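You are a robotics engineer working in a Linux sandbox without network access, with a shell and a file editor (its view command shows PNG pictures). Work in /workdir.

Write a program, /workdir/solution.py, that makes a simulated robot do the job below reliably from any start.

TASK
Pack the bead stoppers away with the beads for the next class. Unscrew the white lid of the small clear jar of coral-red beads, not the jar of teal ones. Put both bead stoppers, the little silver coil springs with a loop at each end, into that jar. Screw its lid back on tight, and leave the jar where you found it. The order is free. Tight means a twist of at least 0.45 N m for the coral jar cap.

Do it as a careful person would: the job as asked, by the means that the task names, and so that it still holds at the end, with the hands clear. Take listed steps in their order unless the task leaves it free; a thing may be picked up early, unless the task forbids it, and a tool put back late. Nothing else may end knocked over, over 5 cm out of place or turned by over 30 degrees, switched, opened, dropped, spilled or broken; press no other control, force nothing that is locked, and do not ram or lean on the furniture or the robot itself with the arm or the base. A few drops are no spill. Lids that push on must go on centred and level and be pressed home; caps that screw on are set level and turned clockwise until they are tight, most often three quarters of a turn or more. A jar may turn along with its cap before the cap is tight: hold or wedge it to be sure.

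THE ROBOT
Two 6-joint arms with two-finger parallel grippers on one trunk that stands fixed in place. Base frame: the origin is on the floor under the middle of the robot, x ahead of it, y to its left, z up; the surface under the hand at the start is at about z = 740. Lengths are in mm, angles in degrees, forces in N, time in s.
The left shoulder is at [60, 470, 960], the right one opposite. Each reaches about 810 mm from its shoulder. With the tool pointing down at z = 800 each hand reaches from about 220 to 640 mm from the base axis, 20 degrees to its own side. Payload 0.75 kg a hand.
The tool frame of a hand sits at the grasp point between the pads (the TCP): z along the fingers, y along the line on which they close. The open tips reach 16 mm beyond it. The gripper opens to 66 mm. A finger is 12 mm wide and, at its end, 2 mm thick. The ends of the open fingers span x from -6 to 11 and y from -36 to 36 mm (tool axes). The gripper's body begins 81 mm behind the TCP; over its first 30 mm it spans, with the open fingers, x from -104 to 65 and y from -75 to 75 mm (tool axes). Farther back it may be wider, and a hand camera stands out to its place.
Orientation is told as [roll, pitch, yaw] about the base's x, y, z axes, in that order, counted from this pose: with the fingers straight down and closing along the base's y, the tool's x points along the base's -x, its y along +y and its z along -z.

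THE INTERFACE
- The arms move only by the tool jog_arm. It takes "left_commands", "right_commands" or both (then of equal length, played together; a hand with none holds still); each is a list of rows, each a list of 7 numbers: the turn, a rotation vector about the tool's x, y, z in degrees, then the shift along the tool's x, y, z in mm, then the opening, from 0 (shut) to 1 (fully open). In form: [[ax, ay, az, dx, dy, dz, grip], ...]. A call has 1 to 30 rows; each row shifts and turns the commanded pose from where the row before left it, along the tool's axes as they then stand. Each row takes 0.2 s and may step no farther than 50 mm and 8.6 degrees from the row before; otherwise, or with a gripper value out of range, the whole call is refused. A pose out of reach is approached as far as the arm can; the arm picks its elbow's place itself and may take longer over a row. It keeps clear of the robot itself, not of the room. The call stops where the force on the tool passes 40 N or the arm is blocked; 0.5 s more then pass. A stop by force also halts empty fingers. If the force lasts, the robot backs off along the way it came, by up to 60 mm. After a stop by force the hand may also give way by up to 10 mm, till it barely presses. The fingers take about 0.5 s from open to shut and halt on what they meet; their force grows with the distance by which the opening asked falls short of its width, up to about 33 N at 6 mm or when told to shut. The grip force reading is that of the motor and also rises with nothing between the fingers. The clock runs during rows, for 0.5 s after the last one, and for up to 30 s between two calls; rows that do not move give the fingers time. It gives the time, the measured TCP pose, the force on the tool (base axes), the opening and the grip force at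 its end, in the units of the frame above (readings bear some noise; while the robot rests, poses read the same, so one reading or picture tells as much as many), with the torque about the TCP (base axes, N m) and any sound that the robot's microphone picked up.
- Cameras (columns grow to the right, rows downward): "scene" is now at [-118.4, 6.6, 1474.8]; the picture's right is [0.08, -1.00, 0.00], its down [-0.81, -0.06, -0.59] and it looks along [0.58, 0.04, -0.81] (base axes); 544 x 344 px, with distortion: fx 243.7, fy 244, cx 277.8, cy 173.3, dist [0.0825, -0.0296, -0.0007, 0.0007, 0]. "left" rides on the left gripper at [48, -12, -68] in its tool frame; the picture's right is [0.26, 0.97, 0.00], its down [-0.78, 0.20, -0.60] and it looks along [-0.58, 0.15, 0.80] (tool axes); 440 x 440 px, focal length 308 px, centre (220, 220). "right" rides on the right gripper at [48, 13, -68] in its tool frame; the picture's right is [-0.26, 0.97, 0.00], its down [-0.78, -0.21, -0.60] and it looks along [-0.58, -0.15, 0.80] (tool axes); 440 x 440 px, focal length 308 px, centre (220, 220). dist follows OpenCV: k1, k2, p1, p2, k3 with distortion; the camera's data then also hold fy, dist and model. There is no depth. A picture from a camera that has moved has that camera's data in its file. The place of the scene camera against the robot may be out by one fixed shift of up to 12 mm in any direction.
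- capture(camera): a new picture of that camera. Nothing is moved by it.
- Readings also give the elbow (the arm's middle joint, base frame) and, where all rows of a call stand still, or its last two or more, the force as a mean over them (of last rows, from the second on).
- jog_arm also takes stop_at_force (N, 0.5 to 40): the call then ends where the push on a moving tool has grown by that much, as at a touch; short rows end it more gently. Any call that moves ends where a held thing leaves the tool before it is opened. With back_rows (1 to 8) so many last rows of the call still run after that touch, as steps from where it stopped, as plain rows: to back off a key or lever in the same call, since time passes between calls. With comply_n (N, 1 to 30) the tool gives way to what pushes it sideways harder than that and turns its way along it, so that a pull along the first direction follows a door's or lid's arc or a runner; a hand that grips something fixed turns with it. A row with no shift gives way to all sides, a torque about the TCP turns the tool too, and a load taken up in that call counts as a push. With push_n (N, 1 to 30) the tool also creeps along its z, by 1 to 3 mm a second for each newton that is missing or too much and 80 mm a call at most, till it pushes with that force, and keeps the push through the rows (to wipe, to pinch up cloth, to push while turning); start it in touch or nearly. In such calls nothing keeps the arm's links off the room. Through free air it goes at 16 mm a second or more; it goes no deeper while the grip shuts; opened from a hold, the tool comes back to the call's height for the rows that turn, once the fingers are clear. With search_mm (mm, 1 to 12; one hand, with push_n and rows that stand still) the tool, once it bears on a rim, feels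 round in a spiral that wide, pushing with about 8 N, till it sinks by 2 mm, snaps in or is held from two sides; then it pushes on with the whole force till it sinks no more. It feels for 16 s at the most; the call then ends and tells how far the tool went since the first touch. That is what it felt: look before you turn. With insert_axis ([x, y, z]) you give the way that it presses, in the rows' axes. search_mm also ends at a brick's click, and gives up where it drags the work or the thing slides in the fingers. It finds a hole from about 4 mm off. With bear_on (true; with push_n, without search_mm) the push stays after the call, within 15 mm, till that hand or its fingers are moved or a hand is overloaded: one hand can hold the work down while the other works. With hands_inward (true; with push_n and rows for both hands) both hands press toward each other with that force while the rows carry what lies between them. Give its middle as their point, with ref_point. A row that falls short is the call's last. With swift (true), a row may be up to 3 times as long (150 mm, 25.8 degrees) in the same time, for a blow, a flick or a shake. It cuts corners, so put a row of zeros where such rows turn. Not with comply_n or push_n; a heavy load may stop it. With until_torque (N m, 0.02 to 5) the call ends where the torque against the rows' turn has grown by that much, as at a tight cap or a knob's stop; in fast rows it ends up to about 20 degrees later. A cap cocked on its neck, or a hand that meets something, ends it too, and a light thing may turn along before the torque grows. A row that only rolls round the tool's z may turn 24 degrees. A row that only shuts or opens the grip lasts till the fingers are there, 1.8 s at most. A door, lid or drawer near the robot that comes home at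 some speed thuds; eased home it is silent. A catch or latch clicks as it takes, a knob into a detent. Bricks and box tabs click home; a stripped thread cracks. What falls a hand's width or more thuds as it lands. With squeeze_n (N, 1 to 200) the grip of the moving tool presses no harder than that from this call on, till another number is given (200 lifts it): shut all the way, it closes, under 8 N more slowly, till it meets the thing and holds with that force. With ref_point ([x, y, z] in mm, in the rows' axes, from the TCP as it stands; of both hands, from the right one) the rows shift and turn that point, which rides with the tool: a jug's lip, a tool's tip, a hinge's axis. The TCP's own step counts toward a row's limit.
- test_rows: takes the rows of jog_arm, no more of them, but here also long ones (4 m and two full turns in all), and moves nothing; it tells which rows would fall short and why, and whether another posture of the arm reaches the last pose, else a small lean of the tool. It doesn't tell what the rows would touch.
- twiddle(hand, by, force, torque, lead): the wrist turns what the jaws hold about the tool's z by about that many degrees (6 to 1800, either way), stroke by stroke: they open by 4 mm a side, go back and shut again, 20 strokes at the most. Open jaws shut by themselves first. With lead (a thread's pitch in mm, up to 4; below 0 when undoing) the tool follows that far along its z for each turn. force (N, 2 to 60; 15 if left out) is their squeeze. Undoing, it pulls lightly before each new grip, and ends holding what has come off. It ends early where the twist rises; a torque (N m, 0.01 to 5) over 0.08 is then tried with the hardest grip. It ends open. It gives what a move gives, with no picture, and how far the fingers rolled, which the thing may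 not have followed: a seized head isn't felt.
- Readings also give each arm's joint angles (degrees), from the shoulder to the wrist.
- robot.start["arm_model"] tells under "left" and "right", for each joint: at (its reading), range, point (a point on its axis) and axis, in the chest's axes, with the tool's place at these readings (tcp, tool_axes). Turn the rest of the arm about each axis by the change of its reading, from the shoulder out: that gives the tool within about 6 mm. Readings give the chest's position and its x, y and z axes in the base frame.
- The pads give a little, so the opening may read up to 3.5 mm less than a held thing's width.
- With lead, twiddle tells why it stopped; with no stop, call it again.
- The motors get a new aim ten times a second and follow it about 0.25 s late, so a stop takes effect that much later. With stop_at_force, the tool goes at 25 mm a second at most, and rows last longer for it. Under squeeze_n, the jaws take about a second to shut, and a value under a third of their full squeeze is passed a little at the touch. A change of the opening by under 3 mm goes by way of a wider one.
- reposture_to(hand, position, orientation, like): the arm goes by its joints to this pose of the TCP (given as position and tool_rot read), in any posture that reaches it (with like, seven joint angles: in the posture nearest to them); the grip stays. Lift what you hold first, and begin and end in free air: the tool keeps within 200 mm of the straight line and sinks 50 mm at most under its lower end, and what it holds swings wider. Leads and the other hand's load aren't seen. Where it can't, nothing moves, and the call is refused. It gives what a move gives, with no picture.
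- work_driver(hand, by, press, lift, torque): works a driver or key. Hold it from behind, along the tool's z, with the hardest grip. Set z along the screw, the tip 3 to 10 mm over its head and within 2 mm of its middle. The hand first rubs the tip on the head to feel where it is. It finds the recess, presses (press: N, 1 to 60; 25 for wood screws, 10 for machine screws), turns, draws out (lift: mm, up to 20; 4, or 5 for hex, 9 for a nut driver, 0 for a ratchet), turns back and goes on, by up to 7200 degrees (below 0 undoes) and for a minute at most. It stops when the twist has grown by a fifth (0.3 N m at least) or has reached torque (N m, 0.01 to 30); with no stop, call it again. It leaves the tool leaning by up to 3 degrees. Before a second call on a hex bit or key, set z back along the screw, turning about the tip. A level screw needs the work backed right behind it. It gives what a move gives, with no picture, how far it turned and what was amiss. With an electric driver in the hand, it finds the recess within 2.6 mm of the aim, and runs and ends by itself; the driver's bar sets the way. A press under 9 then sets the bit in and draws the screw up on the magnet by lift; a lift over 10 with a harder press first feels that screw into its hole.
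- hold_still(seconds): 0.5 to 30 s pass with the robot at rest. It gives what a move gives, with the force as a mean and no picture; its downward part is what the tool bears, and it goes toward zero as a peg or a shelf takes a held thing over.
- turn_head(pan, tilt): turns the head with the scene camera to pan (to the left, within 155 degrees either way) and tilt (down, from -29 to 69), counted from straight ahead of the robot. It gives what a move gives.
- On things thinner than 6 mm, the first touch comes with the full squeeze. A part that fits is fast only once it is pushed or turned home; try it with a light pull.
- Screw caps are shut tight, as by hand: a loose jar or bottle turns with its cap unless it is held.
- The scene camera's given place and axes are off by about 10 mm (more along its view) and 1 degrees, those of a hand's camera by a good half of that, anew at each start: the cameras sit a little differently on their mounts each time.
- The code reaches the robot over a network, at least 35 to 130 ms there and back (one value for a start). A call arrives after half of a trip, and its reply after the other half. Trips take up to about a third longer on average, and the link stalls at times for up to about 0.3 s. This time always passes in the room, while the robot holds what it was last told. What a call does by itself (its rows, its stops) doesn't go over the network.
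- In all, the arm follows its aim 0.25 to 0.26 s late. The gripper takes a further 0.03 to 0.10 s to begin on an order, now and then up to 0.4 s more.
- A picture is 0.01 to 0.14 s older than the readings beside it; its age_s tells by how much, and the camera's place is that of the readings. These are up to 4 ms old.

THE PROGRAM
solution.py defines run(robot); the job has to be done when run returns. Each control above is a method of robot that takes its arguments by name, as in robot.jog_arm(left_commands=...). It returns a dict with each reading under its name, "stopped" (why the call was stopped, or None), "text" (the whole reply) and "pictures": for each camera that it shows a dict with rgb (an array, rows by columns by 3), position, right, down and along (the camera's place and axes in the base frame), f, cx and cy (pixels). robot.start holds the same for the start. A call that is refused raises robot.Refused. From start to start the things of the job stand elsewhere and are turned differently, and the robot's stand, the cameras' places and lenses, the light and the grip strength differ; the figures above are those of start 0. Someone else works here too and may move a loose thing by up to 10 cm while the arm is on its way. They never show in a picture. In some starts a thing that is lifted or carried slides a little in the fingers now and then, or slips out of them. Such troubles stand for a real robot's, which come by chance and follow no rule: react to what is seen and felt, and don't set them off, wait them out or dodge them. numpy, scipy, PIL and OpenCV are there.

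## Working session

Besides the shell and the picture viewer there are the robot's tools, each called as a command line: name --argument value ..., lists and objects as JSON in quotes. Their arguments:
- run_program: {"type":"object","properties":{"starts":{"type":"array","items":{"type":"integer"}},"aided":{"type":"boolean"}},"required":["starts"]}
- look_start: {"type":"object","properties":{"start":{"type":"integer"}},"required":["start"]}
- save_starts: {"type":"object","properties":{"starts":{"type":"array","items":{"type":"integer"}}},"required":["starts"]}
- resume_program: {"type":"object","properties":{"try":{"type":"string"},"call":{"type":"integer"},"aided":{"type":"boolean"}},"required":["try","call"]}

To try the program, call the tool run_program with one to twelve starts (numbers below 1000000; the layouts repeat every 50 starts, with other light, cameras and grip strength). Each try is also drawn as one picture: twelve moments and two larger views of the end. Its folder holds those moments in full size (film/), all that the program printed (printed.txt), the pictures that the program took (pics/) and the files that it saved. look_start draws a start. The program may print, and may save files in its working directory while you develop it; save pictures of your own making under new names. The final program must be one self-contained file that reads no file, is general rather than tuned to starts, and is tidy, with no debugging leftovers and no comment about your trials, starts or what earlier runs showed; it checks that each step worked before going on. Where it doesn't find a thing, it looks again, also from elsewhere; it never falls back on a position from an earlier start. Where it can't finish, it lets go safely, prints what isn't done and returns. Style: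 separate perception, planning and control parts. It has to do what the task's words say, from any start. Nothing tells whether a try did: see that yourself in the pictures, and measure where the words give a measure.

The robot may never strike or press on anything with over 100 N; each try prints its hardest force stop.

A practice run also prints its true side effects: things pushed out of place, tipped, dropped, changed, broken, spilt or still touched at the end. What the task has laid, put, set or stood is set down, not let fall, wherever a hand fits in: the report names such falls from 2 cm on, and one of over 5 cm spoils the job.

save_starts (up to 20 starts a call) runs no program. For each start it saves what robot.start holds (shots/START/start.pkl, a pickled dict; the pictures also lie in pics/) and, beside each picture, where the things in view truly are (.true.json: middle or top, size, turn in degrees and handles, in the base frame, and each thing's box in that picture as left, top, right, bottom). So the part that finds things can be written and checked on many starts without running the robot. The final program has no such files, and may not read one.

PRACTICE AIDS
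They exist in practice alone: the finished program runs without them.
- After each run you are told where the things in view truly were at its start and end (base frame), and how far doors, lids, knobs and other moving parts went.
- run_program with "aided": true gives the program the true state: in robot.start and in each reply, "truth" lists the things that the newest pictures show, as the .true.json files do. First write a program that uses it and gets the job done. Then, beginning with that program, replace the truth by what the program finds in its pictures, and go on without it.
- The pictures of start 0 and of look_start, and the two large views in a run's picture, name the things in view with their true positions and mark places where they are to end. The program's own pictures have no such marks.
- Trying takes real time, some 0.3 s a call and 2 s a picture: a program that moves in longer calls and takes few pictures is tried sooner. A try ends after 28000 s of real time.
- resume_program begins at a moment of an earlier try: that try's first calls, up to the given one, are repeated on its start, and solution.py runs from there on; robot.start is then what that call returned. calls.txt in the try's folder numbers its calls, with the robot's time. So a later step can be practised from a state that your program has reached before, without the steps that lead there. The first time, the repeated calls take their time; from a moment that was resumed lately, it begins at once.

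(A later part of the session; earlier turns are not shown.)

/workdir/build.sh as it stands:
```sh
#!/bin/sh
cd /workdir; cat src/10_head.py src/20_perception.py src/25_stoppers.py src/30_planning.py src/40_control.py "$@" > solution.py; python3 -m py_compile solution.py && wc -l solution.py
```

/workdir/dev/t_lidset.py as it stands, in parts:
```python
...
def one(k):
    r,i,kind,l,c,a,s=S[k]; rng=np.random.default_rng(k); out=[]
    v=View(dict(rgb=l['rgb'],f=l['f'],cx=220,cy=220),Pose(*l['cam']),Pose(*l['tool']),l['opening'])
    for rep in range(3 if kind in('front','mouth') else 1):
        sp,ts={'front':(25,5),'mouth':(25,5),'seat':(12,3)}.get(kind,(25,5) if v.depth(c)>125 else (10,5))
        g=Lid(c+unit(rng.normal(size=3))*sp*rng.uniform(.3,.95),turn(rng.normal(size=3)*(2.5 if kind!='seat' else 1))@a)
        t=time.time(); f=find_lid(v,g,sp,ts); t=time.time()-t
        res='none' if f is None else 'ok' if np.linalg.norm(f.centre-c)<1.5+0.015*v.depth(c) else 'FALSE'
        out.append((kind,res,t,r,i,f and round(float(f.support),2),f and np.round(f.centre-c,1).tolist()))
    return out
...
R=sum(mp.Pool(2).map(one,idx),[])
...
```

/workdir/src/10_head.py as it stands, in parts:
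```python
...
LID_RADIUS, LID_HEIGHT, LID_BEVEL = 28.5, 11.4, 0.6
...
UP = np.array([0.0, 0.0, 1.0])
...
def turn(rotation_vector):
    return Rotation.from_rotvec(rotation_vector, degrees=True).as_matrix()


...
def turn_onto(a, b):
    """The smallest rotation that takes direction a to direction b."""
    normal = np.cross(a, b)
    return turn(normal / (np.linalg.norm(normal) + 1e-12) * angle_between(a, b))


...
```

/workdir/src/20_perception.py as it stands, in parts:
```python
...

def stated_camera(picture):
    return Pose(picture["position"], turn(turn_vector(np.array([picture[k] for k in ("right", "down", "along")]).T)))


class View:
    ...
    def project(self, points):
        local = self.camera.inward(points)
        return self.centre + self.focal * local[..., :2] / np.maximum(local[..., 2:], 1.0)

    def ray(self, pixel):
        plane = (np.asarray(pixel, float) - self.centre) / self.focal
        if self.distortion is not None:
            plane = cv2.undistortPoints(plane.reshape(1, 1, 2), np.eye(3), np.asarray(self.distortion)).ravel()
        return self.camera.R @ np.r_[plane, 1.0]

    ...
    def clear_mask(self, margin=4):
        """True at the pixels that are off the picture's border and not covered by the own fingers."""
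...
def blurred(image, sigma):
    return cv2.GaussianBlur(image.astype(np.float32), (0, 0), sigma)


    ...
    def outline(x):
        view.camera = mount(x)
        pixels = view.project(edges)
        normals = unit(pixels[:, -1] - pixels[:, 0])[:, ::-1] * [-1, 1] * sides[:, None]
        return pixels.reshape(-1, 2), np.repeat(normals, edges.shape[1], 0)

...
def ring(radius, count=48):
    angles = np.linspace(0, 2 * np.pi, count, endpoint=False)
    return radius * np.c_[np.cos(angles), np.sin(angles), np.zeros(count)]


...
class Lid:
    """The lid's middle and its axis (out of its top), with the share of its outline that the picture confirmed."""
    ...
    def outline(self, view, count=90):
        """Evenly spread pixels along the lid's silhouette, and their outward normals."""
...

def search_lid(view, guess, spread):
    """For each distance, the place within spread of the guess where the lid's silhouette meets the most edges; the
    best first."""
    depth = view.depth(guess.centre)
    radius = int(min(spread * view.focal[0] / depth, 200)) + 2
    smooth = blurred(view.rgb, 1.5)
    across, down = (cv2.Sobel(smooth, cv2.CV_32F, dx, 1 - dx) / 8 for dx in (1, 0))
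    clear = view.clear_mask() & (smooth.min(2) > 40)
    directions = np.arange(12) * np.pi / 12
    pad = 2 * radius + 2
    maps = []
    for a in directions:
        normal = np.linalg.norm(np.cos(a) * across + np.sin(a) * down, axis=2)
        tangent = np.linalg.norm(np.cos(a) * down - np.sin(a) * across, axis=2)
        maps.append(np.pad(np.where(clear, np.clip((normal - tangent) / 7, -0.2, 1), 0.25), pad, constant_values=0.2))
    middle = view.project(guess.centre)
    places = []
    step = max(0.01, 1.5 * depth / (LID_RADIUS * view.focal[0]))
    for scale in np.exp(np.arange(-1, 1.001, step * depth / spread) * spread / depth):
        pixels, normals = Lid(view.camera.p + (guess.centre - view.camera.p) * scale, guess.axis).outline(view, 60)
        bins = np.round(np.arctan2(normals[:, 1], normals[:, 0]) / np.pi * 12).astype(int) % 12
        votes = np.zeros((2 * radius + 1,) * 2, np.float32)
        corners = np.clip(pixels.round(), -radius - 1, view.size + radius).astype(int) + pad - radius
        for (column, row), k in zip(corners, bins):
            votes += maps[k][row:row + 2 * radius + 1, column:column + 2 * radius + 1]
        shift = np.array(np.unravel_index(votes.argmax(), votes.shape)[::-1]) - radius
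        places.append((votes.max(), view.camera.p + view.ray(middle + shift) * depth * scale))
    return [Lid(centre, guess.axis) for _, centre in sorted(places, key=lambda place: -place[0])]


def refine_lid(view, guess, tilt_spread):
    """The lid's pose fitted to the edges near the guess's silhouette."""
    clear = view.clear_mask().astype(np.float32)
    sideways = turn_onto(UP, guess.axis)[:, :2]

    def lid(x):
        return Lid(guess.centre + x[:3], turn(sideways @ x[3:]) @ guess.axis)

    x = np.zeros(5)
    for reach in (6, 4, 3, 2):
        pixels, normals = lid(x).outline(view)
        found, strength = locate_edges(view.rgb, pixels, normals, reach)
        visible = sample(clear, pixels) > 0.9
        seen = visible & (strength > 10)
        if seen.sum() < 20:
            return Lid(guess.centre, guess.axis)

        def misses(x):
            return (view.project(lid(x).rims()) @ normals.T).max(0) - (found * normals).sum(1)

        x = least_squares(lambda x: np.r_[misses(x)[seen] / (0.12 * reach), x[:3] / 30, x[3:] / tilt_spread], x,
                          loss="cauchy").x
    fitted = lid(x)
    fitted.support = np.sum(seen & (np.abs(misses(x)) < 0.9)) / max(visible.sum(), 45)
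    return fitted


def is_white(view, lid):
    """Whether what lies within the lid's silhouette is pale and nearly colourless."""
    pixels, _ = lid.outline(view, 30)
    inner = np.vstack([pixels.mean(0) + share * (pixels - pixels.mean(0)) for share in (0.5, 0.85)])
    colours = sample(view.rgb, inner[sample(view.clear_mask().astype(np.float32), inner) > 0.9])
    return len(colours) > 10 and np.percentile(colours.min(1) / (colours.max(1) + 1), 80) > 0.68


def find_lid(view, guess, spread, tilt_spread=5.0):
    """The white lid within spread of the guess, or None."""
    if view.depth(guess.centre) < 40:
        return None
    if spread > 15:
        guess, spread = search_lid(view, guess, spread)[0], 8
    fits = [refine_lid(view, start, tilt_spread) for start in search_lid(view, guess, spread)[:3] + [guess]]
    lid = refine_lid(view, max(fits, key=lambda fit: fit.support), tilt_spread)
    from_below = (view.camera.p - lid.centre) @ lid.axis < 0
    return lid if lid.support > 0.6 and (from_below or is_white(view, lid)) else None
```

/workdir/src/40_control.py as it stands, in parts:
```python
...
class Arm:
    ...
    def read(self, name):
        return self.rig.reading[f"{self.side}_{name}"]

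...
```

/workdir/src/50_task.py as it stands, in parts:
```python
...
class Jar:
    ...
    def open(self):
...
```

```bash
cd /workdir && python3 - <<'E'
p='src/20_perception.py'; s=open(p).read()
old=s[s.index('def search_lid'):s.index('def refine_lid')]
new='''def edge_maps(view, count):
    """For each of count directions, how clearly an edge crosses it at each pixel; a low mark where that can't be seen."""
    smooth = blurred(view.rgb, 1.5)
    across, down = (cv2.Sobel(smooth, cv2.CV_32F, dx, 1 - dx) / 8 for dx in (1, 0))
    clear = view.clear_mask() & (smooth.min(2) > 40)
    slopes = [np.linalg.norm(c * across + s * down, axis=2) for c, s, _ in ring(1.0, 2 * count)[:count].astype(np.float32)]
    return [np.where(clear, np.clip((slopes[k] - slopes[k - count // 2]) / 7, -0.2, 1), UNSEEN) for k in range(count)]


def search_lid(view, guess, spread, tilt_spread):
    """Poses near the guess at which the lid's silhouette meets many edges: the best first, and no two alike."""
    depth, middle = view.depth(guess.centre), view.project(guess.centre)
    radius = int(min(spread * view.focal[0] / depth, 150)) + 2
    pad, width = 2 * radius + 2, 2 * radius + 1
    maps = [np.pad(edges, pad, constant_values=UNSEEN) for edges in edge_maps(view, 12)]
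    tilts = [np.zeros(3), *ring(0.7 * tilt_spread, 4) @ turn_onto(UP, guess.axis).T]
    step = max(0.01, 1.5 * depth / (LID_RADIUS * view.focal[0]))
    scales = np.exp(np.arange(-spread / depth, spread / depth + step / 2, step))
    found = []
    for tilt, scale in itertools.product(tilts, scales):
        lid = Lid(view.camera.p + (guess.centre - view.camera.p) * scale, turn(tilt) @ guess.axis)
        pixels, normals = lid.outline(view, 60)
        bins = np.round(np.arctan2(normals[:, 1], normals[:, 0]) / np.pi * 12).astype(int) % 12
        corners = np.clip(pixels.round(), -radius - 1, view.size + radius).astype(int) + pad - radius
        votes = sum(maps[k][row:row + width, column:column + width] for (column, row), k in zip(corners, bins))
        shift = np.array(np.unravel_index(votes.argmax(), votes.shape)[::-1]) - radius
        found.append(Lid(view.camera.p + view.ray(middle + shift) * depth * scale, lid.axis, votes.max() / len(pixels)))
    distinct = []
    for lid in sorted(found, key=lambda lid: -lid.support):
        if all(np.linalg.norm(view.camera.R.T @ (lid.centre - other.centre) / [3, 3, 0.05 * depth]) > 1 for other in distinct):
            distinct.append(lid)
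    return distinct


'''
s=s.replace(old,new)
old=s[s.index('def find_lid'):]
new='''def find_lid(view, guess, spread, tilt_spread=5.0, least_support=0.78):
    """The white lid within spread of the guess, or None."""
    if view.depth(guess.centre) < 40:
        return None
    best = Lid(guess.centre, guess.axis)
    for start in search_lid(view, guess, spread, tilt_spread)[:8]:
        if spread > 15:
            start = search_lid(view, start, 7, tilt_spread / 2)[0]
        lid = refine_lid(view, refine_lid(view, start, tilt_spread), tilt_spread)
        from_below = (view.camera.p - lid.centre) @ lid.axis < 0
        if lid.support > best.support and (from_below or is_white(view, lid)):
            best = lid
        if best.support > least_support + 0.1:
            break
    return best if best.support > least_support else None
'''
s=s.replace(old,new)
s=s.replace('''def stated_camera(picture):''','''UNSEEN = 0.25                           # what a hidden piece of an outline counts, against one that is confirmed


def stated_camera(picture):''')
open(p,'w').write(s)
E
cd dev && sed -i "s/f=find_lid(v,g,sp,ts)/f=find_lid(v,g,sp,ts,0.68 if kind=='seat' else 0.78)/" t_lidset.py && OMP_NUM_THREADS=1 OPENBLAS_NUM_THREADS=1 python3 t_lidset.py
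```

```text
front 54 {'ok': 53, 'none': 1, 'FALSE': 0} 0.60s
mouth 108 {'ok': 107, 'none': 1, 'FALSE': 0} 0.77s
left 46 {'ok': 46, 'none': 0, 'FALSE': 0} 0.33s
right 53 {'ok': 53, 'none': 0, 'FALSE': 0} 0.42s
seat 41 {'ok': 41, 'none': 0, 'FALSE': 0} 0.35s
('mouth', 'none') ('014_start35', 6, None, None)
('front', 'none') ('016_start16', 7, None, None)
```

```bash
cd /workdir && for d in runs/01[246]_start*; do echo -n "${d##*/} "; grep ' lid_in_hand' $d/trace.txt | sed -E 's/.*lid(\[[^]]*\]) ax(\[[^]]*\]) .*/\1\2/' | tr -s ' ' | tr '\n' '|' | cut -c1-100; echo -n ' st:';  grep -E '^[0-9]+ inspect' $d/trace.txt | grep -oE 'stopper\[[0-9]+, -?[0-9]+, (8[6-9][0-9]|9[0-9][0-9])\]y-?[0-9]+t[0-9]+' | sed -E 's/.*t//' | tr '\n' ' '; echo; done 2>/dev/null | grep -v '^$' | paste - - | cut -c1-160; grep -B6 'l settle<1.4 n4 miss.*FAILED' runs/016_start19/trace.txt | cut -c1-160;  grep -A2 'l settle<1.4 n4 miss.*FAILED' runs/016_start19/trace.txt | cut -c1-200
```

```text
012_start3  st:	012_start33  st:
012_start35  st:	012_start4 [-0.1 -0.3 8.9][ 1.6 -0.9]|[-0.1 -0.1 9.6][3.4 0.7]|[-0.1 -0.1 9.6][4. 0.7]|[-0.2 -0.1 10.1][5.6 0.5
 st:11 31 	012_start5 [ 0.4 -0.1 8.8][ 1.2 -0.1]|[ 0.4 -0.1 8.7][1. 0.3]|
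 st:24 27 	012_start6 [ 0.5 -0.1 9.4][ 1.5 -0.3]|[ 0.6 -0.1 9.2][1.2 0.4]|[ 0.6 -0. 9.2][1.1 0.6]|
 st:33 32 	014_start3 [ 0.3 -0. 8.9][ 2.6 -0.3]|[ 0.3 -0.1 8.6][1.4 0. ]|[ 0.3 -0. 8.6][1.5 0.2]|
 st:25 24 	014_start33 [-0.8 -0.3 9.3][1.4 0. ]|[-0.7 -0.2 9. ][0.7 0.4]|[-0.7 -0.2 9. ][0.7 0.6]|
 st:38 41 	014_start35 [-1.5 -0.3 8.8][ 1.2 -0.4]|[-1.4 -0.2 8.6][0.9 0.2]|[-1.4 -0.2 8.6][1.6 0.3]|
 st:37 35 	014_start5 [ 0.4 -0.1 9.3][ 0.9 -0. ]|[ 0.5 -0. 9.2][0.7 0.3]|[ 0.5 -0. 9.3][1.1 0.4]|
 st:24 27 	014_start7 [0.2 0. 9.6][1. 0.5]|[0.3 0. 9.4][0.6 0.6]|[0.3 0.1 9.5][0.5 1. ]|
 st:15 15 	014_start9 [-0.2 -0.1 10. ][1.1 0.1]|[-0.1 -0.1 9.6][0.4 0.5]|[-0.2 -0. 9.7][-0.3 1. ]|
 st:28 27 	016_start10 [ 0.2 -0.1 9.6][ 2.2 -0.5]|[ 0.3 -0.1 9.1][1.2 0.1]|[ 0.3 -0.1 9.2][1.4 0.4]|
 st:20 31 	016_start11 [ 0.8 -0.1 9.1][ 1.3 -0.5]|[ 0.9 -0.1 9. ][1.3 0.6]|[ 0.9 -0.1 8.9][1.2 0.8]|
 st:25 25 	016_start12 [ 0.5 -0.2 10. ][ 0.6 -0.3]|[ 0.6 -0.1 10.1][1. 0.7]|[ 0.5 -0.2 9.2][3.6 1.2]|
 st:24 26 	016_start13 [0.2 0. 7.9][2.1 0.3]|[ 0.3 -0. 7.5][1.1 0.6]|[0.3 0.1 7.5][1.1 1. ]|
 st:14 16 	016_start14 [ 2.1 -0.1 10.1][ 1.9 -0.1]|[ 2.2 -0. 9.9][1.4 0.8]|[ 2.2 -0. 9.9][1.5 1. ]|
 st:8 	016_start15 [-0.7 -0.3 8.7][0.8 0.7]|[-0.6 -0.3 8.5][0.6 0.5]|[-0.7 -0.3 8.5][0.1 0.5]|
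 st:20 21 	016_start16 [-0.5 -0.1 9.5][ 2.9 -0.5]|[-0.5 -0. 9.3][2.5 0.7]|[-0.4 -0. 9.4][2.9 1. ]|
 st:31 30 	016_start17 [-1.7 -0.3 9.3][2.9 0.1]|[-1.6 -0.2 8.8][1.6 0.4]|[-1.6 -0.2 8.9][2.2 0.7]|
 st:30 29 	016_start18 [-0.1 -0. 9.5][1.5 0.5]|[-0. -0. 9.2][1. 0.6]|[-0. -0. 9.2][1.2 0.7]|
 st:25 27 	016_start19 [-0.7 -0.1 9.7][1.2 0.1]|[-0.6 -0. 9.2][0.1 0.6]|[-0.6 -0.1 9.4][0.2 0.6]|
 st:17 22 	016_start20 [-0.2 -0.3 9.3][ 0.5 -0.3]|[-0.1 -0.2 9.1][-0. 0.1]|[-0.1 -0.3 9.1][0. 0.1]|
 st:35 25 	016_start21 [ 0.5 -0.2 9.3][ 2.3 -0.5]|[ 0.5 -0.1 9.1][ 1.6 -0.1]|[ 0.5 -0.1 9.1][ 1.6 -0.3]|
 st:20 27 	
   l settle<4.0 n1 miss[ 0.1  0.2 -0.3] q[51.7 54.9] 
   track st[435.2  41.1 758.9] h291 s0.27 [ 6.5 -4.  56.7] v18
   l settle<2.0 n3 miss[-0.4 -0.2 -0.4] q[52.6 57.1] 
   track st[434.4  41.1 756.8] h291 s0.25 [ 5.3 -0.2 38.8] v19
   l settle<1.5 n1 miss[-1.1  0.5  0.7] q[53.5 58.1] 
   track st[434.4  41.1 755.9] h291 s0.24 [ 3.1  0.9 26.9] v20
   l settle<1.4 n4 miss[ 0.3 -0.7  4.9] q[53.4 57.5] FAILED
   l settle<1.4 n4 miss[ 0.3 -0.7  4.9] q[53.4 57.5] FAILED
130 pick mid[ 3.7  0.  11.2] op 13.5/59.2 v20  ead jar[349, -152, 836]y-91t0 jar cap[473, -364, 907]y-161t1 stopper[248, 125, 745]y0t0 stopper[437, 36, 892]y-71t3
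   ## left opening 13.5 -> 7.9 at 132.9 pos [318.2, -84.1, 944.8]
```

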